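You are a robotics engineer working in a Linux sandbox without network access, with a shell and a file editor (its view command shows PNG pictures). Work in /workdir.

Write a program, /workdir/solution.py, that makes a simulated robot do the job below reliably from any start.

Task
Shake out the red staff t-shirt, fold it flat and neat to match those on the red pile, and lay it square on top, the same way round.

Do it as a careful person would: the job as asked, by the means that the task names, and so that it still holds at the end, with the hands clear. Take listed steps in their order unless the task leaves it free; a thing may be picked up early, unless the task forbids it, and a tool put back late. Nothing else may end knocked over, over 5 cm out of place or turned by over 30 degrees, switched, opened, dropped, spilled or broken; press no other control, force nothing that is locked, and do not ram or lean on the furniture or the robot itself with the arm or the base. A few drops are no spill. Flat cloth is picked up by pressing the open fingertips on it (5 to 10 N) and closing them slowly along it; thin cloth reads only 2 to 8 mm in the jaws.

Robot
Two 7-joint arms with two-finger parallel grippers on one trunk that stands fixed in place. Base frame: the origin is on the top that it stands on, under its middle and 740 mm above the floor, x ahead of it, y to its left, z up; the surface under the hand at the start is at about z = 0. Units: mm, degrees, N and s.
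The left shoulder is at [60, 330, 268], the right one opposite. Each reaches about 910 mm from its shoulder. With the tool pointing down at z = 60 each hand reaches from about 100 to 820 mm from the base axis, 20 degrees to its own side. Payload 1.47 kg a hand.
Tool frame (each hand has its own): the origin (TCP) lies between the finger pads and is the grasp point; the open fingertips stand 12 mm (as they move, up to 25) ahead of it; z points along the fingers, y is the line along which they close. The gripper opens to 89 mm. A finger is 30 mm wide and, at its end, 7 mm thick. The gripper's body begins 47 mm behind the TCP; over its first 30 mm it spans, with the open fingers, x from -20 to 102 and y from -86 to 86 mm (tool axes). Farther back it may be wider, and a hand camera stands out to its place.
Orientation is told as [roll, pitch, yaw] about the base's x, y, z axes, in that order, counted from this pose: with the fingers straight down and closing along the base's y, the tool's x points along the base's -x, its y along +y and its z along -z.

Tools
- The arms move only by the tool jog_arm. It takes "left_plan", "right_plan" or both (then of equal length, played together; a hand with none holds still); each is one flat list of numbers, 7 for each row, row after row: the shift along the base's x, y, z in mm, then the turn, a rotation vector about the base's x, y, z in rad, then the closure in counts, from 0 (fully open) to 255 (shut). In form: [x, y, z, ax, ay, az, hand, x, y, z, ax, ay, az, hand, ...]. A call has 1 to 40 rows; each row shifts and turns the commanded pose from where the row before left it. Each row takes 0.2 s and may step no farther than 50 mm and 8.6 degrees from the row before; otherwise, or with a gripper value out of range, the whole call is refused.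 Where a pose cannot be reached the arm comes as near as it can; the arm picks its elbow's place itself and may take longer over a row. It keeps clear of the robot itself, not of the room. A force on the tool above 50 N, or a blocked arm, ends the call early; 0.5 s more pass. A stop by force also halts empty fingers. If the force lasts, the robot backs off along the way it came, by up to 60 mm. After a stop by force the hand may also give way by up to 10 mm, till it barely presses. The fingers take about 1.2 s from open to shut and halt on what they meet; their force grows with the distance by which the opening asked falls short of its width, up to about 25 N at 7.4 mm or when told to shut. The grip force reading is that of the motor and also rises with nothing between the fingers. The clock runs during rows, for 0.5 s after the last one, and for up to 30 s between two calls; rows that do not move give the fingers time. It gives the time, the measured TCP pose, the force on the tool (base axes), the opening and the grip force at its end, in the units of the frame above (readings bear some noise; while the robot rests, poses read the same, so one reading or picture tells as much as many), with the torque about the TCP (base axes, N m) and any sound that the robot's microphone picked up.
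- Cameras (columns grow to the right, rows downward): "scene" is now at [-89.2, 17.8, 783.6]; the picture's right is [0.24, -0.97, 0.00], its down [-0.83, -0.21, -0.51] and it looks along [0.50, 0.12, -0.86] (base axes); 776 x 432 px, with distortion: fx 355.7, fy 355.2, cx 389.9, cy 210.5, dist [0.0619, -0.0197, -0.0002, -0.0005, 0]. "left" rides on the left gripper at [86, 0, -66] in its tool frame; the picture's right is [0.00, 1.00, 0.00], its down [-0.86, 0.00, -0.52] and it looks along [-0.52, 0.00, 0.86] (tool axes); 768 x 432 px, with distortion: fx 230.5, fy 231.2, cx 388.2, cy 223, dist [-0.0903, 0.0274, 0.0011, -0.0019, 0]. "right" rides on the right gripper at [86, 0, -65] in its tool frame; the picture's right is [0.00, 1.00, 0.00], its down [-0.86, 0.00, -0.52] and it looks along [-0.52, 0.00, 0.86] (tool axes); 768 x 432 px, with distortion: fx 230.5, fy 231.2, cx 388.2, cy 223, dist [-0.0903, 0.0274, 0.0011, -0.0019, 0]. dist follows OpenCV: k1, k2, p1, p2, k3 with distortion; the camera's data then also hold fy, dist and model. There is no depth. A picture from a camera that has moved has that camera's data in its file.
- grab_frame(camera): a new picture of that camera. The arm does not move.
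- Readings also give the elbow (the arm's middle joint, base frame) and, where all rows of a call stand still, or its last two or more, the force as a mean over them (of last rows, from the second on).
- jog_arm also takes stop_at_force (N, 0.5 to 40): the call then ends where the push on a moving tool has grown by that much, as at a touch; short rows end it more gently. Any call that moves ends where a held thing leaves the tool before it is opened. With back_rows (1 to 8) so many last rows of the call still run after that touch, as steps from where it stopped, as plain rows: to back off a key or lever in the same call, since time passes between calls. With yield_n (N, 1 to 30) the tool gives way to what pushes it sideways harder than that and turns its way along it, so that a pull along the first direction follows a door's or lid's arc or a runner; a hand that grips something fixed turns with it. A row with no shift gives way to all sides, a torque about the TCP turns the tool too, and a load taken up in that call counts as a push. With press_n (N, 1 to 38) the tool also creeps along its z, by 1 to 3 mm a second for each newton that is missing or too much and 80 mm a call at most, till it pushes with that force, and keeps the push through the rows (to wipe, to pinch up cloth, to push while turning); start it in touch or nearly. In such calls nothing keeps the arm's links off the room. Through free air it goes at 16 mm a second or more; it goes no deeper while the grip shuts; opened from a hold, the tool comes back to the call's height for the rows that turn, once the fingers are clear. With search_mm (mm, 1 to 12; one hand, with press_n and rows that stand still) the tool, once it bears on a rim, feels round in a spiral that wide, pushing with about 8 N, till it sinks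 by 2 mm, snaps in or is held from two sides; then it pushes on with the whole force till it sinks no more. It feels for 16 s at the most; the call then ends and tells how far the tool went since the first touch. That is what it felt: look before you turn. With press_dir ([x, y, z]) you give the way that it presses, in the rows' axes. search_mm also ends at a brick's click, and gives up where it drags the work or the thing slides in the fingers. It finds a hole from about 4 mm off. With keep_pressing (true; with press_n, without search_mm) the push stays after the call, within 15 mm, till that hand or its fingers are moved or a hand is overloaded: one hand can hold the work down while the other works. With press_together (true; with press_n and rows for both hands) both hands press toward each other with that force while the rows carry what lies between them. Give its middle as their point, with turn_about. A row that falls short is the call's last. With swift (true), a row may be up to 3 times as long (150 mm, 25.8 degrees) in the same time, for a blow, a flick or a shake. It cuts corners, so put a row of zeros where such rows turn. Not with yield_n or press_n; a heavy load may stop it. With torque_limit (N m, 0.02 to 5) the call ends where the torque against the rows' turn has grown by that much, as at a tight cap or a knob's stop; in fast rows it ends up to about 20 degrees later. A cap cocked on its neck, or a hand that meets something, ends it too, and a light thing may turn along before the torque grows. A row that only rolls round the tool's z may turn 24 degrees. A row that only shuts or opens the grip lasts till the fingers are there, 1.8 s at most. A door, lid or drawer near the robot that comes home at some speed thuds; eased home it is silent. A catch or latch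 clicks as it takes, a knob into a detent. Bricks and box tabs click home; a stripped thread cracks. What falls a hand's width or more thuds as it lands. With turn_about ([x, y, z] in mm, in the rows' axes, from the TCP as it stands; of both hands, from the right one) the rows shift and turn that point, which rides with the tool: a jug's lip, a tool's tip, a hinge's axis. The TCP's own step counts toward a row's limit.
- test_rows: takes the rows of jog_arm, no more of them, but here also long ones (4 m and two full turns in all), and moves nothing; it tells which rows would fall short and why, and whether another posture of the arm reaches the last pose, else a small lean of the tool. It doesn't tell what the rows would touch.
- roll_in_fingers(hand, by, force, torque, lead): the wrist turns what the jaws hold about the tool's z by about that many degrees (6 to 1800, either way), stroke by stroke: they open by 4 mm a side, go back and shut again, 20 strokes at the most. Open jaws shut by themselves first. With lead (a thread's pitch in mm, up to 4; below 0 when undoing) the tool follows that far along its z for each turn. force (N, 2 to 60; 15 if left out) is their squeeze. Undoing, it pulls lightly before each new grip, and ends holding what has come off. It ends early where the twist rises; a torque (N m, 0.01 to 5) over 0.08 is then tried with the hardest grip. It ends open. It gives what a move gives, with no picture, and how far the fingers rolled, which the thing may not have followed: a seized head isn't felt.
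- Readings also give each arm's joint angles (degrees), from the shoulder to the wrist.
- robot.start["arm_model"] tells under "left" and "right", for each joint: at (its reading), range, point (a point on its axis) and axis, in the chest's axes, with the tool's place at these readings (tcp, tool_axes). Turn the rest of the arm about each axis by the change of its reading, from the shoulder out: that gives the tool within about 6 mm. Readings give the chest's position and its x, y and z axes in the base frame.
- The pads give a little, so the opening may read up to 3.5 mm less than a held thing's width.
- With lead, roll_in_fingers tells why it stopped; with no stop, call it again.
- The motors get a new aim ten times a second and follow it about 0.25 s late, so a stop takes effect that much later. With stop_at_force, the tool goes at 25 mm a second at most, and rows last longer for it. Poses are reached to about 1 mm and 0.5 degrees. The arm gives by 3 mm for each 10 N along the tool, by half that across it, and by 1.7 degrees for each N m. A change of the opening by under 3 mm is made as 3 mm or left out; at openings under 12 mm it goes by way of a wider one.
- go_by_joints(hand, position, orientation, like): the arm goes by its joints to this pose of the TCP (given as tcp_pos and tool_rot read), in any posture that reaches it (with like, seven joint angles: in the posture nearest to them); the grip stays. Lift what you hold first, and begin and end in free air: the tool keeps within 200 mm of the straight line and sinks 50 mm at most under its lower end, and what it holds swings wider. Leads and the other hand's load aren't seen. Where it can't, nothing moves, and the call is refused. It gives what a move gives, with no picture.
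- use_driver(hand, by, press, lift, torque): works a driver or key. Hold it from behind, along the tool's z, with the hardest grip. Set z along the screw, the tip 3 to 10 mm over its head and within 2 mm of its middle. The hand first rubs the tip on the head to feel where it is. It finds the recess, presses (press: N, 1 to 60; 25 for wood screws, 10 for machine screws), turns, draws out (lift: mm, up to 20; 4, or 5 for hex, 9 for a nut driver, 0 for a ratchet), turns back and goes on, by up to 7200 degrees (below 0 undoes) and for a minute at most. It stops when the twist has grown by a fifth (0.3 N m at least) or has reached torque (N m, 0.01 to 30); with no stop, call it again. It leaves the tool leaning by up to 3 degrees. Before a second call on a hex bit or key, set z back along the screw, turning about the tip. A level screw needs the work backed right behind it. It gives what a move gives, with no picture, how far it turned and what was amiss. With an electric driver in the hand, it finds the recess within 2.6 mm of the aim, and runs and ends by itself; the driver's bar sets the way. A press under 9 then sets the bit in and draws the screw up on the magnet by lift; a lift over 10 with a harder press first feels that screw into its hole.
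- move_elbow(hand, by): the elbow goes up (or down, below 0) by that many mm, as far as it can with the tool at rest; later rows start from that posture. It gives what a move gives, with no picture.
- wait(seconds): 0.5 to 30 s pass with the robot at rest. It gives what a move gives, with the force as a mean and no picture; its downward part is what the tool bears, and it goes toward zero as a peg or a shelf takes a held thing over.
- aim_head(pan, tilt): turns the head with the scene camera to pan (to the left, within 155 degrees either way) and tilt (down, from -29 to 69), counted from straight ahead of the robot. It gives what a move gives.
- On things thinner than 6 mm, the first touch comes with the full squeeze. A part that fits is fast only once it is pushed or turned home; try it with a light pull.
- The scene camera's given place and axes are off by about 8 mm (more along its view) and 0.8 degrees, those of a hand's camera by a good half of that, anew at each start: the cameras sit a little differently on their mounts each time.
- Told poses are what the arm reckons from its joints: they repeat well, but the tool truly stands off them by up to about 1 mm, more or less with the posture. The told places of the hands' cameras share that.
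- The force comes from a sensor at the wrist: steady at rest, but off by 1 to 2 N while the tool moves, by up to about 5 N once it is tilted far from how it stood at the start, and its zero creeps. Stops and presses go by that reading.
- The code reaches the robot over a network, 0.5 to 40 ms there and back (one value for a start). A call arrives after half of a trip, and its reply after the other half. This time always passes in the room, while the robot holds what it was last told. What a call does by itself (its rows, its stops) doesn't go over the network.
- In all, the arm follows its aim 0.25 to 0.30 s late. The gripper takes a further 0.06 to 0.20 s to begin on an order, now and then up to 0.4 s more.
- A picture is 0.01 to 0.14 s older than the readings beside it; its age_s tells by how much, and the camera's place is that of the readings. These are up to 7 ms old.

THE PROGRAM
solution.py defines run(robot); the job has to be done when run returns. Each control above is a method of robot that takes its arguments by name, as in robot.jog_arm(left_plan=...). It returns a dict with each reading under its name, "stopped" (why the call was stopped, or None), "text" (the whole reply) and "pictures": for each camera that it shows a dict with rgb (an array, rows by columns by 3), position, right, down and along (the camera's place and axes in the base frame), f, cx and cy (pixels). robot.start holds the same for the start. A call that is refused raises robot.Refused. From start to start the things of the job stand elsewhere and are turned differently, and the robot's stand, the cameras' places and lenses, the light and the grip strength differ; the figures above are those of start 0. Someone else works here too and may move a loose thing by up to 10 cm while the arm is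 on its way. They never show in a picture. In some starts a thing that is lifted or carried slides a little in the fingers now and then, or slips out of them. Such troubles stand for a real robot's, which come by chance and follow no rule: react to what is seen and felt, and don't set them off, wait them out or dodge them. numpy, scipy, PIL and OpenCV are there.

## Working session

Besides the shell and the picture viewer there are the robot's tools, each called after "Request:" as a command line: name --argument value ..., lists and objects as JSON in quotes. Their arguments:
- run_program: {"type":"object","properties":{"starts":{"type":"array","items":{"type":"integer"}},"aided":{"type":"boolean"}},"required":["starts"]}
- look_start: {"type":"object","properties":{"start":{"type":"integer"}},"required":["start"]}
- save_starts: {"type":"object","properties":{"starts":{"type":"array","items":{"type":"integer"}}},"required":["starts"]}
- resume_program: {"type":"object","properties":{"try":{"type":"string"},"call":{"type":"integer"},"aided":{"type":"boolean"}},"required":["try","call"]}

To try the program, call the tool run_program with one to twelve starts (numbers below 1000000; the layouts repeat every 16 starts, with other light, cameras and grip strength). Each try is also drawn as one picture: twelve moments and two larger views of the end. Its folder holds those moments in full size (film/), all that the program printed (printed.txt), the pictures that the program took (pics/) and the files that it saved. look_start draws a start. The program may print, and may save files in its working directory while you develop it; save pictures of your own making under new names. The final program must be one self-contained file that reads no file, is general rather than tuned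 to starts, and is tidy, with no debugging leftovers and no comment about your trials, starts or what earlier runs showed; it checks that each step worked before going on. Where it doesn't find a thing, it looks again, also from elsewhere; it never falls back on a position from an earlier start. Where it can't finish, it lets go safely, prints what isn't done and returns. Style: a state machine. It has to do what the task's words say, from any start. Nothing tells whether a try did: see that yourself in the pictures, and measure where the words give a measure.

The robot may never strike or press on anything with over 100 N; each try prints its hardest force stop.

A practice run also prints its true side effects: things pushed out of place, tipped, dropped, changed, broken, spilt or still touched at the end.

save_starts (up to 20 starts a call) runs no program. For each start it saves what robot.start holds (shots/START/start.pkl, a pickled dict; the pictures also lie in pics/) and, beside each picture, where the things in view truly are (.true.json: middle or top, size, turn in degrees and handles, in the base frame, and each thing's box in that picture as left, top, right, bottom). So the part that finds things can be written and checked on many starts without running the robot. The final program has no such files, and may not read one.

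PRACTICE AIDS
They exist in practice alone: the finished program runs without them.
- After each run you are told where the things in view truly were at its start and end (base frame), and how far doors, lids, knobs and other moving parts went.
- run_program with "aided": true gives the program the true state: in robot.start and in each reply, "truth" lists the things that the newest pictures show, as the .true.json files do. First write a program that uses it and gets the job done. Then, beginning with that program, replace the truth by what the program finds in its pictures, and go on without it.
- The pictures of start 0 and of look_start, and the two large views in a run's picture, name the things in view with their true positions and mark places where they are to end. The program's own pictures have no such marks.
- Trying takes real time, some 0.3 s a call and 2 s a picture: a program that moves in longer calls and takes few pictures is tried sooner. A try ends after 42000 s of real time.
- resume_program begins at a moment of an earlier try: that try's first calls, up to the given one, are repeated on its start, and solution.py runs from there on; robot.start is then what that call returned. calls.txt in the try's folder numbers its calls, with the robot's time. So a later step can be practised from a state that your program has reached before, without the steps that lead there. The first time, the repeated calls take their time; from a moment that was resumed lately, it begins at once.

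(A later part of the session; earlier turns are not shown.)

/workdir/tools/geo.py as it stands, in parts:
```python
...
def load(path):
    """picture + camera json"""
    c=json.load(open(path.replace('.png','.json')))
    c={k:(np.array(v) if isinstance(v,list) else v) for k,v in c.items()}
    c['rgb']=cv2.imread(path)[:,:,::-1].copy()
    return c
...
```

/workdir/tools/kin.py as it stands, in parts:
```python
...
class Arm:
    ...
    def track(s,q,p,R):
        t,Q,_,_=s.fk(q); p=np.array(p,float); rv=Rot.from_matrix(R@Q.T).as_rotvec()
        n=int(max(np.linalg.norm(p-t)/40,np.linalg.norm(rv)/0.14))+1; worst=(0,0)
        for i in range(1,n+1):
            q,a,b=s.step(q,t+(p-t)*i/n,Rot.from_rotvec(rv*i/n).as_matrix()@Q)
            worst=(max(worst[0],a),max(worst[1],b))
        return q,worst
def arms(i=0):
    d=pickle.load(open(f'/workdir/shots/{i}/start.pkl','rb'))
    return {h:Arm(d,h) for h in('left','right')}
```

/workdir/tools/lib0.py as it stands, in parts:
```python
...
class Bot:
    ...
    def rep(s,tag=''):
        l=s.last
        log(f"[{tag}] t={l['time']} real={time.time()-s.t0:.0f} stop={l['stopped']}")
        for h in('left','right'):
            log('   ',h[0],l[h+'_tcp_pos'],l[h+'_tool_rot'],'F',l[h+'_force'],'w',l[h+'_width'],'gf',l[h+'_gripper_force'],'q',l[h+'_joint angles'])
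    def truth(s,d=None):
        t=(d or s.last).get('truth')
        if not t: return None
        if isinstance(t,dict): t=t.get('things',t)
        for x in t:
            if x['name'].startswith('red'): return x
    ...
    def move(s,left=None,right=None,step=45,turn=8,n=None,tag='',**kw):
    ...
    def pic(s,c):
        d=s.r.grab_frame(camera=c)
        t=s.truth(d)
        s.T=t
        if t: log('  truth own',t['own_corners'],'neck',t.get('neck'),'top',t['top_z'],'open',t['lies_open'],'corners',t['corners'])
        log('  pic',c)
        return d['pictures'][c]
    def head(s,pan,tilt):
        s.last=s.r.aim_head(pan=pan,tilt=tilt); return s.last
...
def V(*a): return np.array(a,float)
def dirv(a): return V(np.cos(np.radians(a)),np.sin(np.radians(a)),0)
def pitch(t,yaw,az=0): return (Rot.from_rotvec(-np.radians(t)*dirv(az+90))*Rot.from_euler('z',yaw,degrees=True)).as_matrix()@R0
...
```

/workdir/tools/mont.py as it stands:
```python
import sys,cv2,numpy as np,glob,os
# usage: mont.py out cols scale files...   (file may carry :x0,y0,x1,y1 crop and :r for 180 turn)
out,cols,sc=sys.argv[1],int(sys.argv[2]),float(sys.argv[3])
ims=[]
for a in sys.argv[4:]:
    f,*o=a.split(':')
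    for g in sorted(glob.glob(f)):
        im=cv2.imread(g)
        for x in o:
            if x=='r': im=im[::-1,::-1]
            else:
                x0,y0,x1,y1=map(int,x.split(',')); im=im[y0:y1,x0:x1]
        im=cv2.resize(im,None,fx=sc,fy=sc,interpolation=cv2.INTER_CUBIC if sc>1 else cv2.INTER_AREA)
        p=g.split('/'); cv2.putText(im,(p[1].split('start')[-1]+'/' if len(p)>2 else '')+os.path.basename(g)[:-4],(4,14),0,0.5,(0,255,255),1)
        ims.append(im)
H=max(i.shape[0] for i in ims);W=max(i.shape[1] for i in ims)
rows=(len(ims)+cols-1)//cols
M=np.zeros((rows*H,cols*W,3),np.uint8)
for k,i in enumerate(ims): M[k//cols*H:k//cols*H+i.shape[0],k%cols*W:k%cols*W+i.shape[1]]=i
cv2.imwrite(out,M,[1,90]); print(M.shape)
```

Request:
run_program --starts '[0,1,2,4,5,6,7,8,10,11,12,14]' --aided true

```text
start 0: the program ran to its end; ended at 11 s after 5 calls; force stops 0; side effects: staff shirt is still touched; picture: runs/010_start0/film.png
truly, at the start (base frame, mm): red staff t-shirt middle [350.0, 86.0, 46.0], its own corners (two of the hem, then the upper outer ends) [[355.0, -21.0, 2.0], [357.0, 16.0, 1.0], [428.0, 18.0, 30.0], [416.0, 12.0, 4.0]], the middle of its top edge [344.0, 148.0, 80.0], 12% lying open; folded staff t-shirt middle [538.0, -194.0, 29.0], turned 136.0 degrees; folded staff t-shirt middle [537.0, -201.0, 9.0], turned 134.0 degrees
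truly, at the end (base frame, mm): red staff t-shirt middle [288.0, 55.0, 481.0], its own corners (two of the hem, then the upper outer ends) [[313.0, -29.0, 258.0], [237.0, 58.0, 166.0], [322.0, 101.0, 340.0], [307.0, -6.0, 540.0]], the middle of its top edge [331.0, 54.0, 630.0], 9% lying open
off (0, 60) neck-c [-6. 62.] w 1.7 drop [542. 634. 460. 260.] neck 170

start 1: the program ran to its end; ended at 11 s after 5 calls; force stops 0; side effects: none; picture: runs/010_start1/film.png
truly, at the start (base frame, mm): red staff t-shirt middle [433.0, 37.0, 46.0], its own corners (two of the hem, then the upper outer ends) [[473.0, -62.0, 2.0], [463.0, -27.0, 1.0], [530.0, -2.0, 30.0], [519.0, -12.0, 4.0]], the middle of its top edge [406.0, 94.0, 79.0], 12% lying open; folded staff t-shirt middle [574.0, -229.0, 29.0], turned 136.0 degrees; folded staff t-shirt middle [573.0, -236.0, 9.0], turned 134.0 degrees; laundry basket middle [322.0, -499.0, 45.0], turned 135.0 degrees
truly, at the end (base frame, mm): red staff t-shirt middle [432.0, 40.0, 44.0], its own corners (two of the hem, then the upper outer ends) [[473.0, -62.0, 2.0], [463.0, -27.0, 1.0], [530.0, -1.0, 32.0], [519.0, -12.0, 4.0]], the middle of its top edge [402.0, 105.0, 64.0], 13% lying open
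off (0, 85) neck-c [-27.  57.] w 0.0 drop [798. 799. 768. 796.] neck 736

start 2: the program ran to its end; ended at 11 s after 5 calls; force stops 0; side effects: staff shirt is still touched; picture: runs/010_start2/film.png
truly, at the start (base frame, mm): red staff t-shirt middle [337.0, 5.0, 46.0], its own corners (two of the hem, then the upper outer ends) [[350.0, -101.0, 2.0], [349.0, -64.0, 1.0], [420.0, -58.0, 30.0], [408.0, -65.0, 4.0]], the middle of its top edge [327.0, 66.0, 80.0], 12% lying open; folded staff t-shirt middle [538.0, -265.0, 29.0], turned 136.0 degrees; folded staff t-shirt middle [537.0, -272.0, 9.0], turned 134.0 degrees
truly, at the end (base frame, mm): red staff t-shirt middle [296.0, 55.0, 532.0], its own corners (two of the hem, then the upper outer ends) [[310.0, -49.0, 297.0], [324.0, 25.0, 224.0], [328.0, 79.0, 364.0], [323.0, 0.0, 530.0]], the middle of its top edge [353.0, 94.0, 650.0], 8% lying open
off (-40, 55) neck-c [-10.  61.] w 2.4 drop [504. 576. 436. 270.] neck 150

start 4: the program ran to its end; ended at 11 s after 5 calls; force stops 0; side effects: none; picture: runs/010_start4/film.png
truly, at the start (base frame, mm): red staff t-shirt middle [343.0, 74.0, 46.0], its own corners (two of the hem, then the upper outer ends) [[370.0, -29.0, 2.0], [365.0, 7.0, 1.0], [434.0, 23.0, 30.0], [423.0, 14.0, 4.0]], the middle of its top edge [325.0, 133.0, 80.0], 12% lying open; folded staff t-shirt middle [538.0, -194.0, 29.0], turned 136.0 degrees; folded staff t-shirt middle [537.0, -201.0, 9.0], turned 134.0 degrees
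truly, at the end (base frame, mm): red staff t-shirt middle [343.0, 79.0, 43.0], its own corners (two of the hem, then the upper outer ends) [[370.0, -29.0, 2.0], [365.0, 7.0, 1.0], [440.0, 28.0, 35.0], [423.0, 13.0, 3.0]], the middle of its top edge [320.0, 151.0, 60.0], 13% lying open
off (40, 55) neck-c [-18.  59.] w 0.0 drop [798. 799. 765. 797.] neck 740

start 5: the program ran to its end; ended at 12 s after 5 calls; force stops 0; side effects: staff shirt is still touched; picture: runs/010_start5/film.png
truly, at the start (base frame, mm): red staff t-shirt middle [344.0, 85.0, 46.0], its own corners (two of the hem, then the upper outer ends) [[350.0, -22.0, 2.0], [352.0, 14.0, 1.0], [423.0, 17.0, 30.0], [411.0, 11.0, 4.0]], the middle of its top edge [338.0, 146.0, 80.0], 12% lying open; folded staff t-shirt middle [538.0, -194.0, 29.0], turned 136.0 degrees; folded staff t-shirt middle [537.0, -201.0, 9.0], turned 134.0 degrees
truly, at the end (base frame, mm): red staff t-shirt middle [323.0, 51.0, 611.0], its own corners (two of the hem, then the upper outer ends) [[403.0, 41.0, 403.0], [288.0, 4.0, 317.0], [319.0, 116.0, 389.0], [377.0, 29.0, 647.0]], the middle of its top edge [369.0, 57.0, 722.0], 8% lying open
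off (-60, 10) neck-c [-6. 61.] w 6.7 drop [397. 483. 411. 153.] neck 78

start 6: the program ran to its end; ended at 11 s after 5 calls; force stops 0; side effects: staff shirt is still touched; picture: runs/010_start6/film.png
truly, at the start (base frame, mm): red staff t-shirt middle [303.0, 53.0, 47.0], its own corners (two of the hem, then the upper outer ends) [[366.0, -34.0, 2.0], [347.0, -2.0, 1.0], [406.0, 39.0, 30.0], [399.0, 26.0, 4.0]], the middle of its top edge [264.0, 101.0, 81.0], 12% lying open; folded staff t-shirt middle [538.0, -194.0, 29.0], turned 136.0 degrees; folded staff t-shirt middle [537.0, -201.0, 9.0], turned 134.0 degrees
truly, at the end (base frame, mm): red staff t-shirt middle [272.0, 52.0, 484.0], its own corners (two of the hem, then the upper outer ends) [[345.0, 78.0, 266.0], [254.0, 9.0, 115.0], [314.0, 95.0, 296.0], [363.0, 49.0, 684.0]], the middle of its top edge [257.0, 76.0, 636.0], 9% lying open
off (50, 0) neck-c [-39.  48.] w 5.2 drop [534. 685. 504. 116.] neck 164

start 7: the program ran to its end; ended at 14 s after 5 calls; force stops 0; side effects: staff shirt is still touched; picture: runs/010_start7/film.png
truly, at the start (base frame, mm): red staff t-shirt middle [309.0, 57.0, 46.0], its own corners (two of the hem, then the upper outer ends) [[347.0, -43.0, 2.0], [337.0, -8.0, 1.0], [405.0, 16.0, 30.0], [395.0, 6.0, 4.0]], the middle of its top edge [285.0, 114.0, 80.0], 12% lying open; folded staff t-shirt middle [538.0, -194.0, 29.0], turned 136.0 degrees; folded staff t-shirt middle [537.0, -201.0, 9.0], turned 134.0 degrees
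truly, at the end (base frame, mm): red staff t-shirt middle [299.0, 66.0, 559.0], its own corners (two of the hem, then the upper outer ends) [[320.0, 11.0, 375.0], [310.0, 38.0, 242.0], [333.0, 123.0, 321.0], [354.0, 31.0, 664.0]], the middle of its top edge [374.0, 64.0, 665.0], 8% lying open
off (0, -30) neck-c [-24.  57.] w 6.8 drop [426. 558. 480. 136.] neck 136

start 8: the program ran to its end; ended at 12 s after 5 calls; force stops 0; side effects: staff shirt is still touched; picture: runs/010_start8/film.png
truly, at the start (base frame, mm): red staff t-shirt middle [327.0, 61.0, 46.0], its own corners (two of the hem, then the upper outer ends) [[332.0, -46.0, 2.0], [334.0, -10.0, 1.0], [406.0, -8.0, 30.0], [393.0, -14.0, 4.0]], the middle of its top edge [321.0, 122.0, 80.0], 12% lying open; folded staff t-shirt middle [538.0, -194.0, 29.0], turned 136.0 degrees; folded staff t-shirt middle [537.0, -201.0, 9.0], turned 134.0 degrees
truly, at the end (base frame, mm): red staff t-shirt middle [325.0, 58.0, 621.0], its own corners (two of the hem, then the upper outer ends) [[341.0, -28.0, 455.0], [323.0, 35.0, 360.0], [293.0, 121.0, 357.0], [369.0, -3.0, 674.0]], the middle of its top edge [394.0, 108.0, 649.0], 8% lying open
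off (-50, -35) neck-c [-6. 61.] w 8.0 drop [345. 440. 443. 126.] neck 151

start 10: the program ran to its end; ended at 12 s after 5 calls; force stops 0; side effects: staff shirt is still touched; picture: runs/010_start10/film.png
truly, at the start (base frame, mm): red staff t-shirt middle [352.0, 38.0, 46.0], its own corners (two of the hem, then the upper outer ends) [[388.0, -63.0, 2.0], [379.0, -27.0, 1.0], [447.0, -5.0, 30.0], [436.0, -14.0, 4.0]], the middle of its top edge [328.0, 96.0, 79.0], 12% lying open; folded staff t-shirt middle [503.0, -229.0, 29.0], turned 136.0 degrees; folded staff t-shirt middle [502.0, -236.0, 9.0], turned 134.0 degrees; laundry basket middle [251.0, -499.0, 45.0], turned 135.0 degrees
truly, at the end (base frame, mm): red staff t-shirt middle [315.0, 47.0, 555.0], its own corners (two of the hem, then the upper outer ends) [[341.0, -15.0, 306.0], [362.0, 71.0, 232.0], [307.0, 114.0, 394.0], [373.0, -12.0, 578.0]], the middle of its top edge [368.0, 44.0, 727.0], 7% lying open
off (-75, 45) neck-c [-24.  58.] w 5.1 drop [494. 568. 406. 222.] neck 72

start 11: the program ran to its end; ended at 11 s after 5 calls; force stops 0; side effects: none; picture: runs/010_start11/film.png
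truly, at the start (base frame, mm): red staff t-shirt middle [322.0, 81.0, 46.0], its own corners (two of the hem, then the upper outer ends) [[350.0, -23.0, 2.0], [344.0, 14.0, 1.0], [414.0, 30.0, 30.0], [402.0, 22.0, 4.0]], the middle of its top edge [303.0, 139.0, 80.0], 12% lying open; folded staff t-shirt middle [538.0, -194.0, 29.0], turned 136.0 degrees; folded staff t-shirt middle [537.0, -201.0, 9.0], turned 134.0 degrees; laundry basket middle [286.0, -463.0, 45.0], turned 135.0 degrees
truly, at the end (base frame, mm): red staff t-shirt middle [322.0, 84.0, 44.0], its own corners (two of the hem, then the upper outer ends) [[350.0, -23.0, 2.0], [344.0, 14.0, 1.0], [416.0, 33.0, 32.0], [403.0, 21.0, 3.0]], the middle of its top edge [301.0, 153.0, 64.0], 13% lying open
off (35, 85) neck-c [-19.  58.] w 0.0 drop [798. 799. 768. 797.] neck 736

start 12: the program ran to its end; ended at 14 s after 5 calls; force stops 0; side effects: staff shirt is still touched; picture: runs/010_start12/film.png
truly, at the start (base frame, mm): red staff t-shirt middle [375.0, 44.0, 46.0], its own corners (two of the hem, then the upper outer ends) [[430.0, -48.0, 2.0], [415.0, -14.0, 1.0], [477.0, 21.0, 30.0], [469.0, 9.0, 4.0]], the middle of its top edge [341.0, 95.0, 80.0], 12% lying open; folded staff t-shirt middle [574.0, -229.0, 29.0], turned 136.0 degrees; folded staff t-shirt middle [573.0, -236.0, 9.0], turned 134.0 degrees
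truly, at the end (base frame, mm): red staff t-shirt middle [299.0, 63.0, 560.0], its own corners (two of the hem, then the upper outer ends) [[367.0, 45.0, 377.0], [332.0, 60.0, 234.0], [332.0, 127.0, 335.0], [363.0, 22.0, 659.0]], the middle of its top edge [288.0, 80.0, 674.0], 8% lying open
off (0, 0) neck-c [-34.  51.] w 6.7 drop [423. 566. 465. 141.] neck 126

start 14: the program ran to its end; ended at 11 s after 5 calls; force stops 0; side effects: none; picture: runs/010_start14/film.png
truly, at the start (base frame, mm): red staff t-shirt middle [348.0, 88.0, 46.0], its own corners (two of the hem, then the upper outer ends) [[379.0, -15.0, 2.0], [372.0, 21.0, 1.0], [441.0, 41.0, 30.0], [430.0, 32.0, 4.0]], the middle of its top edge [327.0, 146.0, 81.0], 12% lying open; folded staff t-shirt middle [538.0, -194.0, 29.0], turned 136.0 degrees; folded staff t-shirt middle [537.0, -201.0, 9.0], turned 134.0 degrees
truly, at the end (base frame, mm): red staff t-shirt middle [347.0, 93.0, 43.0], its own corners (two of the hem, then the upper outer ends) [[379.0, -15.0, 2.0], [372.0, 21.0, 1.0], [445.0, 45.0, 35.0], [430.0, 31.0, 4.0]], the middle of its top edge [320.0, 165.0, 59.0], 13% lying open
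off (-30, 85) neck-c [-21.  58.] w 0.0 drop [799. 800. 766. 797.] neck 742
```

```bash
cd /workdir
cat > tools/k1.py <<'EOF'
import sys; sys.path.insert(0,'/workdir/tools')
from kin import *; from lib0 import aim,V,dirv,pitch
A=arms(0); SG={'left':1,'right':-1}
P={'A':(538,-194),'B':(574,-229),'C':(538,-265),'D':(467,-265),'E':(503,-229)}
ev,eu=dirv(226),dirv(136)
def ori(az,tilt,total): return aim(az,tilt,total-az)
def tw(s,front,tau,conv): 
    az=front+180+s*tau-(360 if s>0 else 0); return aim(az,90+conv,180*s)
for tau,conv in((90,0),(120,0),(150,0),(90,20),(120,20),(150,20)):
  for T,pc in P.items():
    c=V(*pc,0)+10*ev; out=''
    for h,s in SG.items():
        a=A[h]; q=a.q0.copy(); Lh=607
        def at(sv,z,R): return (c+ev*sv+eu*s*103+[0,0,39+z]-25*R[:,2],R)
        K=[(V(250,s*128,24),pitch(0,0)),(V(300,s*118,300),pitch(20,30*s,-90*s)),(V(350,s*118,550),tw(s,0,90,-25)),(V(350,s*128,720),tw(s,0,tau,conv)),
           at(150,Lh+40,tw(s,46,tau,conv)),at(150,Lh,tw(s,46,tau,conv)),at(0,Lh-150,tw(s,46,tau,conv)),
           at(-150,Lh-300,ori(-44,55,136) if s>0 else ori(40,55,-44)),at(-20,170,ori(-44,40,90) if s>0 else ori(60,25,0)),at(114,25,ori(46-90*s,30,46))]
        for i,(p,R) in enumerate(K):
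            q,w=a.track(q,p,R)
            if w[0]>3 or w[1]>2: out+=f' {h[0]}{i}:{w[0]:.0f}/{w[1]:.0f}'
    print(tau,conv,T,out)
EOF
python tools/k1.py
```

```text
90 0 A  r4:69/10 r5:58/8 r6:63/9 r7:107/18 r8:123/21 r9:144/47
90 0 B  r4:94/15 r5:85/14 r6:95/13 r7:109/17 r8:80/14 r9:138/46
90 0 C  r4:80/15 r5:71/14 r6:82/11 r7:106/17 r8:116/33 r9:253/42
90 0 D  r4:53/7 r5:42/5 r6:36/4 r9:58/14
90 0 E  r4:54/10 r5:50/6 r6:49/6 r9:55/15
120 0 A  r4:22/2 r9:37/10
120 0 B  r4:42/7 r5:30/5 r6:23/1 r9:56/15
120 0 C  r4:40/6 r5:28/4 r6:6/1 r7:107/17 r8:117/33 r9:238/45
120 0 D  r4:21/2 r6:30/4 r7:139/23 r8:137/23 r9:193/48
120 0 E  r4:18/1 r6:16/2 r7:122/20 r8:119/22 r9:180/51
150 0 A  l4:26/4 l5:22/1 r9:37/10
150 0 B  l4:46/7 l5:33/5 r9:56/15
150 0 C  l4:66/12 l5:52/8 r9:58/15
150 0 D  l4:66/11 l5:54/9 r9:56/15
150 0 E  l4:44/7 l5:31/5 r9:38/10
90 20 A  l4:32/15 r4:22/3 r5:19/1 r6:32/5 r7:214/16 r8:141/32 r9:107/57
90 20 B  l4:19/9 r4:48/7 r5:40/6 r6:59/9 r7:112/17 r8:80/16 r9:195/43
90 20 C  l4:18/9 r4:39/6 r5:32/5 r6:45/6 r7:20/3 r9:58/15
90 20 D  r7:25/1 r9:40/9
90 20 E  r4:16/1 r6:17/2 r7:23/2 r9:39/9
120 20 A  l4:25/2 l6:83/12 l7:124/19 l8:125/32 l9:144/43 r9:38/10
120 20 B  l4:33/5 l5:21/3 r9:57/15
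120 20 C  l4:52/8 l5:44/6 r9:59/15
120 20 D  l4:50/8 l5:38/6 l7:4/1 l9:61/12 r9:57/15
120 20 E  l4:30/5 l5:19/3 l8:60/10 l9:136/16 r9:39/9
150 20 A  l4:87/14 l5:78/13 l9:89/16 r9:38/10
150 20 B  l4:103/17 l5:94/15 l6:25/4 r9:50/11
150 20 C  l4:130/23 l5:111/18 l6:35/6 l9:138/24 r9:59/15
150 20 D  l4:129/22 l5:111/18 l6:28/4 l7:7/3 l8:9/4 l9:27/10 r9:56/15
150 20 E  l4:102/17 l5:93/15 l6:17/1 l7:78/23 l8:97/34 l9:117/39 r9:38/10
```

```bash
cd /workdir; for s in 0 1 2 3 6 10; do ls runs/007_start$s/pics/*scene.png | tail -1; done > /tmp/l; for s in 0 1 2 3 6 10; do ls runs/007_start$s/pics/*scene.png | tail -3 | head -1; done >> /tmp/l; python tools/mont.py viz/a.jpg 3 0.75 $(cat /tmp/l); python -c "
import pickle
d=pickle.load(open('shots/0/start.pkl','rb')); print(d['arm_model']['right']['range'], d['arm_model']['left']['range']); print(d.keys()); print({k:(v if k!='rgb' else 0) for k,v in d['pictures']['scene'].items()})"
```

```text
(1296, 1746, 3)
[[-175.0, 175.0], [-116.0, 118.0], [-175.0, 175.0], [-3.0, 181.0], [-175.0, 175.0], [-95.0, 178.0], [-175.0, 175.0]] [[-175.0, 175.0], [-116.0, 118.0], [-175.0, 175.0], [-3.0, 181.0], [-175.0, 175.0], [-95.0, 178.0], [-175.0, 175.0]]
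dict_keys(['stopped', 'text', 'time', 'left_tcp_pos', 'left_tool_rot', 'left_force', 'left_moment', 'left_width', 'left_gripper_force', 'left_joint angles', 'left_elbow', 'right_tcp_pos', 'right_tool_rot', 'right_force', 'right_moment', 'right_width', 'right_gripper_force', 'right_joint angles', 'right_elbow', 'chest position', 'chest axes', 'head pan, tilt', 'pictures', 'arm_model'])
{'position': array([-89.2,  17.8, 783.6]), 'right': array([ 0.2431, -0.97  ,  0.    ]), 'down': array([-0.8328, -0.2087, -0.5128]), 'along': array([ 0.4974,  0.1246, -0.8585]), 'f': 355.7, 'cx': 389.9, 'cy': 210.5, 'fy': 355.2, 'dist': array([ 0.0619, -0.0197, -0.0002, -0.0005,  0.    ]), 'model': 'radial', 'age_s': 0.049, 'rgb': 0}
```

View /workdir/viz/a.jpg

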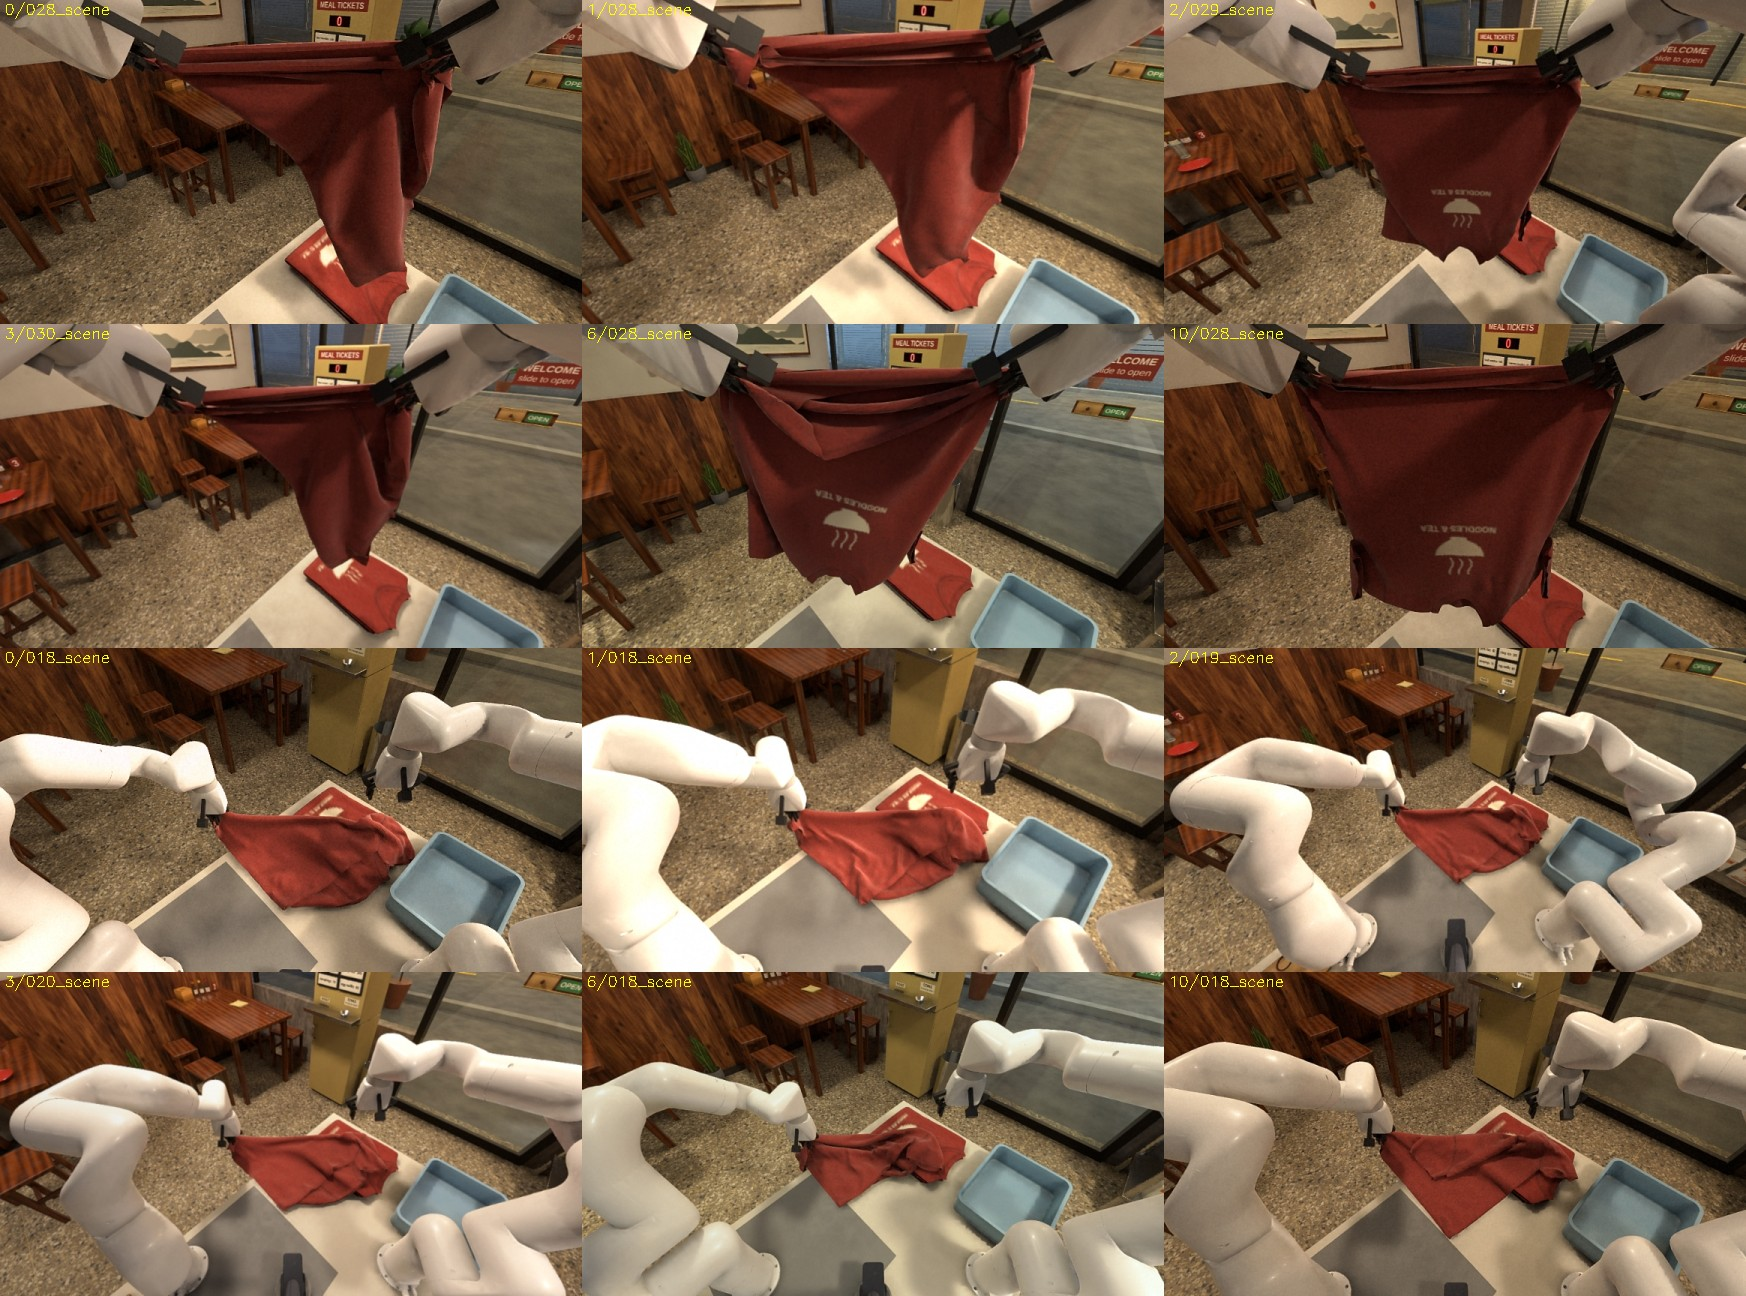

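```bash
mkdir -p /workdir/dev; cd /workdir; cat > dev/base.py <<'EOF'
"""Shake out a crumpled t-shirt, fold it and lay it on its pile."""
from dataclasses import dataclass

import cv2
import numpy as np
from scipy.spatial.transform import Rotation

HANDS = ("left", "right")
SIDE = {"left": 1, "right": -1}
OPEN, SHUT = 0, 255
TIP = 25.0          # shut fingertips ahead of the TCP
TOOL_DOWN = np.diag([-1.0, 1.0, -1.0])
UP = np.array([0.0, 0.0, 1.0])


# ---------------------------------------------------------------- geometry

def vec(x, y, z=0.0):
    return np.array([x, y, z], float)


def level(azimuth):
    """The level unit vector at this azimuth."""
    return vec(np.cos(np.radians(azimuth)), np.sin(np.radians(azimuth)))


def azimuth_of(v):
    return np.degrees(np.arctan2(v[1], v[0]))


def wrap(angle):
    return (angle + 180.0) % 360.0 - 180.0


def tool(yaw=0.0, tilt=0.0, toward=0.0):
    """A tool turned by yaw, whose fingers then lean by tilt toward an azimuth."""
    lean = Rotation.from_rotvec(-np.radians(tilt) * level(toward + 90))
    return (lean * Rotation.from_euler("z", yaw, degrees=True)).as_matrix() @ TOOL_DOWN


def project(cam, points):
    """Pixels of base-frame points; far outside the picture where unseen."""
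    d = np.asarray(points, float) - cam["position"]
    depth = d @ cam["along"]
    x = d @ cam["right"] / np.maximum(depth, 1.0)
    y = d @ cam["down"] / np.maximum(depth, 1.0)
    k1, k2, p1, p2, k3 = cam["dist"]
    r2 = x * x + y * y
    gain = 1 + k1 * r2 + k2 * r2 ** 2 + k3 * r2 ** 3
    u = cam["f"] * (x * gain + 2 * p1 * x * y + p2 * (r2 + 2 * x * x)) + cam["cx"]
    v = cam["fy"] * (y * gain + p1 * (r2 + 2 * y * y) + 2 * p2 * x * y) + cam["cy"]
    corner = (cam["cx"] ** 2 + cam["cy"] ** 2) / cam["f"] ** 2
    unseen = (depth <= 1.0) | (r2 > 1.4 * corner)
    return np.stack([np.where(unseen, -1e4, u), np.where(unseen, -1e4, v)], -1)


def crossing(cam_a, point_a, cam_b, point_b):
    """Where the sight lines of two cameras through two points come closest."""
    a, b = point_a - cam_a["position"], point_b - cam_b["position"]
    gap = cam_b["position"] - cam_a["position"]
    s, t = np.linalg.lstsq(np.stack([a, -b], 1), gap, rcond=None)[0]
    return (cam_a["position"] + s * a + cam_b["position"] + t * b) / 2


# ------------------------------------------------------------------ vision

class View:
    """A picture redrawn to scale on a plane.

    Rows run along `ahead`, columns along `aside`, both counted in mm from `origin`.
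    """

    def __init__(self, cam, origin, ahead, aside, reach, pixel=2.0):
        self.origin, self.ahead, self.aside, self.pixel = origin, ahead, aside, pixel
        self.s, self.t = np.meshgrid(np.arange(-reach[0], reach[0] + 0.1, pixel),
                                     np.arange(-reach[1], reach[1] + 0.1, pixel), indexing="ij")
        self.points = self.point(self.s[..., None], self.t[..., None])
        uv = project(cam, self.points).astype(np.float32)
        height, width = cam["rgb"].shape[:2]
        self.seen = (uv >= 0).all(-1) & (uv[..., 0] < width - 1) & (uv[..., 1] < height - 1)
        smooth = cv2.GaussianBlur(cam["rgb"].astype(np.float32), (0, 0), 0.6)
        self.rgb = cv2.remap(smooth, uv[..., 0], uv[..., 1], cv2.INTER_LINEAR) + 4.0
        r, g, b = np.moveaxis(self.rgb, -1, 0)
        self.red = self.seen & (r > 1.6 * g) & (g - b < 0.2 * (r - b))

    @classmethod
    def flat(cls, cam, origin, azimuth, reach, pixel=2.0):
        return cls(cam, origin, level(azimuth), level(azimuth + 90), reach, pixel)

    def point(self, s, t):
        return self.origin + s * self.ahead + t * self.aside

    def centre(self, mask):
        return self.points[mask].mean(0)

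    def area(self, mask):
        return mask.sum() * self.pixel ** 2

    def disc(self, size):
        n = 2 * int(size / self.pixel / 2) + 1
        return cv2.getStructuringElement(cv2.MORPH_ELLIPSE, (n, n))

    def opened(self, mask, size):
        return cv2.morphologyEx(mask.astype(np.uint8), cv2.MORPH_OPEN, self.disc(size)) > 0

    def closed(self, mask, size):
        return cv2.morphologyEx(mask.astype(np.uint8), cv2.MORPH_CLOSE, self.disc(size)) > 0

    def grown(self, mask, by):
        return cv2.dilate(mask.astype(np.uint8), self.disc(2 * by)) > 0

    def blobs(self, mask, least):
        """The connected parts of a mask of at least that area, the largest first."""
        _, labels, stats, _ = cv2.connectedComponentsWithStats(mask.astype(np.uint8), connectivity=4)
        areas = stats[1:, cv2.CC_STAT_AREA] * self.pixel ** 2
        return [labels == i + 1 for i in np.argsort(-areas) if areas[i] >= least]
EOF
cat > solution.py <<'EOF'
import sys,os
sys.path.insert(0,'/workdir/tools')
from lib0 import *
def run(robot):
    b=Bot(robot)
    if b.last['right_joint angles'][0]<0:
        b.last=robot.go_by_joints(hand='right',position=[370,-250,350],orientation=[0,0,0],like=[60,-30,-22,120,-12,88,-140]); b.rep('gbj')
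    b.move(left=([280,330,380],pitch(0,0)),right=([330,-420,380],pitch(0,0)))
    b.head(0,55); d=robot.grab_frame(camera='scene'); b.pic('left')
    t=d['truth']; t=t.get('things',t) if isinstance(t,dict) else t
    c=V(*[x for x in t if x['name'].startswith('fold')][0]['centre'])
    b.move(right=([c[0]-30,c[1]-110,330],pitch(-12,0))); b.pic('right')
    b.move(right=([c[0]-30,c[1]+90,330],pitch(-12,0))); b.pic('right')
    b.move(right=([c[0]-30,c[1],330],pitch(-12,0))); b.pic('right')
    c=V(*b.truth(robot.start)['centre'])
    b.move(right=([c[0]+20,c[1],330],pitch(-10,0))); b.pic('right')
EOF
```

```text
(no output)
```

Request:
run_program --starts '[17,34,51,74,89,108]' --aided true

```text
start 17: the program crashed; ended at 3 s after 4 calls; force stops 0; side effects: none; picture: runs/011_start17/film.png
truly, at the start (base frame, mm): red staff t-shirt middle [433.0, 37.0, 46.0], its own corners (two of the hem, then the upper outer ends) [[473.0, -62.0, 2.0], [463.0, -27.0, 1.0], [530.0, -2.0, 30.0], [519.0, -12.0, 4.0]], the middle of its top edge [406.0, 94.0, 79.0], 12% lying open; folded staff t-shirt middle [574.0, -229.0, 29.0], turned 136.0 degrees; folded staff t-shirt middle [573.0, -236.0, 9.0], turned 134.0 degrees
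truly, at the end (base frame, mm): red staff t-shirt middle [433.0, 37.0, 46.0], its own corners (two of the hem, then the upper outer ends) [[473.0, -62.0, 2.0], [463.0, -27.0, 1.0], [530.0, -2.0, 30.0], [519.0, -12.0, 4.0]], the middle of its top edge [406.0, 94.0, 79.0], 12% lying open; laundry basket middle [322.0, -499.0, 45.0], turned 135.0 degrees
Traceback (most recent call last):
  File "solution.py", line 11, in run
    c=V(*[x for x in t if x['name'].startswith('fold')][0]['centre'])
         ~~~~~~~~~~~~~~~~~~~~~~~~~~~~~~~~~~~~~~~~~~~~~~^^^
IndexError: list index out of range

start 34: the program ran to its end; ended at 9 s after 12 calls; force stops 0; side effects: none; picture: runs/011_start34/film.png
truly, at the start (base frame, mm): red staff t-shirt middle [337.0, 5.0, 46.0], its own corners (two of the hem, then the upper outer ends) [[350.0, -101.0, 2.0], [349.0, -64.0, 1.0], [420.0, -58.0, 30.0], [408.0, -65.0, 4.0]], the middle of its top edge [327.0, 66.0, 80.0], 12% lying open; folded staff t-shirt middle [538.0, -265.0, 29.0], turned 136.0 degrees; folded staff t-shirt middle [537.0, -272.0, 9.0], turned 134.0 degrees; laundry basket middle [286.0, -534.0, 45.0], turned 135.0 degrees
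truly, at the end (base frame, mm): red staff t-shirt middle [337.0, 5.0, 46.0], its own corners (two of the hem, then the upper outer ends) [[350.0, -101.0, 2.0], [349.0, -64.0, 1.0], [420.0, -58.0, 30.0], [408.0, -65.0, 4.0]], the middle of its top edge [327.0, 66.0, 80.0], 12% lying open; folded staff t-shirt middle [538.0, -265.0, 29.0], turned 136.0 degrees

start 51: the program ran to its end; ended at 9 s after 12 calls; force stops 0; side effects: none; picture: runs/011_start51/film.png
truly, at the start (base frame, mm): red staff t-shirt middle [275.0, 6.0, 46.0], its own corners (two of the hem, then the upper outer ends) [[284.0, -100.0, 2.0], [285.0, -64.0, 1.0], [356.0, -60.0, 30.0], [343.0, -67.0, 4.0]], the middle of its top edge [268.0, 68.0, 80.0], 12% lying open; folded staff t-shirt middle [467.0, -265.0, 29.0], turned 136.0 degrees; folded staff t-shirt middle [467.0, -272.0, 9.0], turned 134.0 degrees; laundry basket middle [216.0, -534.0, 45.0], turned 135.0 degrees
truly, at the end (base frame, mm): red staff t-shirt middle [275.0, 6.0, 46.0], its own corners (two of the hem, then the upper outer ends) [[284.0, -100.0, 2.0], [285.0, -64.0, 1.0], [356.0, -60.0, 30.0], [343.0, -67.0, 4.0]], the middle of its top edge [268.0, 68.0, 80.0], 12% lying open; folded staff t-shirt middle [467.0, -265.0, 29.0], turned 136.0 degrees

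start 74: the program ran to its end; ended at 10 s after 12 calls; force stops 0; side effects: none; picture: runs/011_start74/film.png
truly, at the start (base frame, mm): red staff t-shirt middle [352.0, 38.0, 46.0], its own corners (two of the hem, then the upper outer ends) [[388.0, -62.0, 2.0], [379.0, -27.0, 1.0], [447.0, -5.0, 30.0], [436.0, -14.0, 4.0]], the middle of its top edge [328.0, 96.0, 79.0], 12% lying open; folded staff t-shirt middle [503.0, -229.0, 29.0], turned 136.0 degrees; folded staff t-shirt middle [502.0, -236.0, 9.0], turned 134.0 degrees
truly, at the end (base frame, mm): red staff t-shirt middle [352.0, 38.0, 46.0], its own corners (two of the hem, then the upper outer ends) [[388.0, -62.0, 2.0], [379.0, -27.0, 1.0], [447.0, -5.0, 30.0], [436.0, -14.0, 4.0]], the middle of its top edge [328.0, 96.0, 79.0], 12% lying open; folded staff t-shirt middle [503.0, -229.0, 29.0], turned 136.0 degrees; folded staff t-shirt middle [502.0, -236.0, 9.0], turned 134.0 degrees

start 89: the program ran to its end; ended at 10 s after 12 calls; force stops 0; side effects: none; picture: runs/011_start89/film.png
truly, at the start (base frame, mm): red staff t-shirt middle [287.0, 7.0, 46.0], its own corners (two of the hem, then the upper outer ends) [[311.0, -97.0, 2.0], [307.0, -61.0, 1.0], [377.0, -46.0, 30.0], [365.0, -55.0, 4.0]], the middle of its top edge [270.0, 67.0, 80.0], 12% lying open; folded staff t-shirt middle [467.0, -265.0, 29.0], turned 136.0 degrees; folded staff t-shirt middle [467.0, -272.0, 9.0], turned 134.0 degrees
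truly, at the end (base frame, mm): red staff t-shirt middle [287.0, 7.0, 46.0], its own corners (two of the hem, then the upper outer ends) [[311.0, -97.0, 2.0], [307.0, -61.0, 1.0], [377.0, -46.0, 30.0], [365.0, -55.0, 4.0]], the middle of its top edge [270.0, 67.0, 80.0], 12% lying open; folded staff t-shirt middle [467.0, -265.0, 29.0], turned 136.0 degrees

start 108: the program crashed; ended at 3 s after 4 calls; force stops 0; side effects: none; picture: runs/011_start108/film.png
truly, at the start (base frame, mm): red staff t-shirt middle [375.0, 44.0, 46.0], its own corners (two of the hem, then the upper outer ends) [[430.0, -48.0, 2.0], [415.0, -14.0, 1.0], [477.0, 21.0, 30.0], [469.0, 9.0, 4.0]], the middle of its top edge [341.0, 95.0, 80.0], 12% lying open; folded staff t-shirt middle [574.0, -229.0, 29.0], turned 136.0 degrees; folded staff t-shirt middle [573.0, -236.0, 9.0], turned 134.0 degrees
truly, at the end (base frame, mm): red staff t-shirt middle [375.0, 44.0, 46.0], its own corners (two of the hem, then the upper outer ends) [[430.0, -48.0, 2.0], [415.0, -14.0, 1.0], [477.0, 21.0, 30.0], [469.0, 9.0, 4.0]], the middle of its top edge [341.0, 95.0, 80.0], 12% lying open; laundry basket middle [322.0, -499.0, 45.0], turned 135.0 degrees
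Traceback (most recent call last):
  File "solution.py", line 11, in run
    c=V(*[x for x in t if x['name'].startswith('fold')][0]['centre'])
         ~~~~~~~~~~~~~~~~~~~~~~~~~~~~~~~~~~~~~~~~~~~~~~^^^
IndexError: list index out of range
```

```bash
cd /workdir; python tools/mont.py viz/a.jpg 4 0.6 'runs/011_start17/pics/*scene.png' 'runs/011_start34/pics/*scene.png' 'runs/011_start51/pics/*scene.png' 'runs/011_start74/pics/*scene.png' 'runs/011_start34/pics/*right.png' 'runs/011_start51/pics/*right.png'; ls runs/011_start34/pics; cat runs/011_start34/log.txt | cut -c1-200 | head -20
```

```text
(1295, 1864, 3)
000_left.json
000_left.png
000_right.json
000_right.png
000_scene.json
000_scene.png
003_scene.json
003_scene.png
004_left.json
004_left.png
006_right.json
006_right.png
008_right.json
008_right.png
010_right.json
010_right.png
013_right.json
013_right.png
[] t=1.9 real=2 stop=None
    l [279.5, 330.6, 379.6] [-0.1, 0.0, 0.0] F [-0.2, -0.4, -0.1] w 88.8 gf 0.1 q [42.1, -54.5, -20.3, 129.5, -16.7, 102.7, -153.9]
    r [329.3, -420.0, 380.2] [0.1, 0.0, 0.0] F [-0.1, 0.3, -0.3] w 88.8 gf 0.1 q [50.3, -54.0, -35.8, 121.4, -29.2, 104.6, -160.8]
  truth own [[350.0, -101.0, 2.0], [349.0, -64.0, 1.0], [420.0, -58.0, 30.0], [408.0, -65.0, 4.0]] neck [327.0, 66.0, 80.0] top 142.0 open 0.12 corners [[220.0, 37.0, 72.0], [296.0, -128.0, 15.0], [45
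  pic left
[] t=4.6 real=5 stop=None
    l [279.9, 330.3, 379.9] [0.0, 0.0, 0.0] F [0.0, -0.4, -0.3] w 88.8 gf 0.2 q [42.1, -54.4, -20.2, 129.4, -16.8, 102.7, -153.8]
    r [508.3, -374.1, 330.0] [0.0, 12.1, -0.2] F [-0.1, -0.1, -0.4] w 88.8 gf 0.1 q [105.5, -31.1, -88.5, 90.9, -27.3, 101.6, -162.2]
  truth own [[350.0, -101.0, 2.0], [349.0, -64.0, 1.0], [420.0, -58.0, 30.0], [408.0, -65.0, 4.0]] neck [327.0, 66.0, 80.0] top 142.0 open 0.12 corners [[220.0, 37.0, 72.0], [296.0, -128.0, 15.0], [45
  pic right
[] t=6.1 real=7 stop=None
    l [279.9, 330.2, 379.9] [0.0, 0.0, 0.0] F [-0.2, -0.1, -0.1] w 88.8 gf 0.1 q [42.1, -54.4, -20.2, 129.4, -16.7, 102.7, -153.8]
    r [508.2, -174.7, 330.2] [-0.1, 12.1, -0.3] F [-0.1, -0.4, 0.2] w 88.8 gf 0.1 q [135.8, -29.9, -97.6, 86.1, -22.2, 99.3, -141.9]
  truth own [[350.0, -101.0, 2.0], [349.0, -64.0, 1.0], [420.0, -58.0, 30.0], [408.0, -65.0, 4.0]] neck [327.0, 66.0, 80.0] top 142.0 open 0.12 corners [[220.0, 37.0, 72.0], [296.0, -128.0, 15.0], [45
  pic right
[] t=7.1 real=9 stop=None
    l [280.2, 329.7, 379.7] [0.0, 0.0, 0.0] F [0.0, -0.1, -0.1] w 88.8 gf 0.1 q [42.1, -54.3, -20.2, 129.4, -16.7, 102.7, -153.8]
    r [507.1, -264.4, 330.4] [0.2, 11.9, 0.0] F [-0.2, -0.1, 0.0] w 88.8 gf 0.1 q [117.5, -28.4, -90.3, 91.4, -22.7, 99.0, -151.7]
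  truth own [[350.0, -101.0, 2.0], [349.0, -64.0, 1.0], [420.0, -58.0, 30.0], [408.0, -65.0, 4.0]] neck [327.0, 66.0, 80.0] top 142.0 open 0.12 corners [[220.0, 37.0, 72.0], [296.0, -128.0, 15.0], [45
  pic right
```

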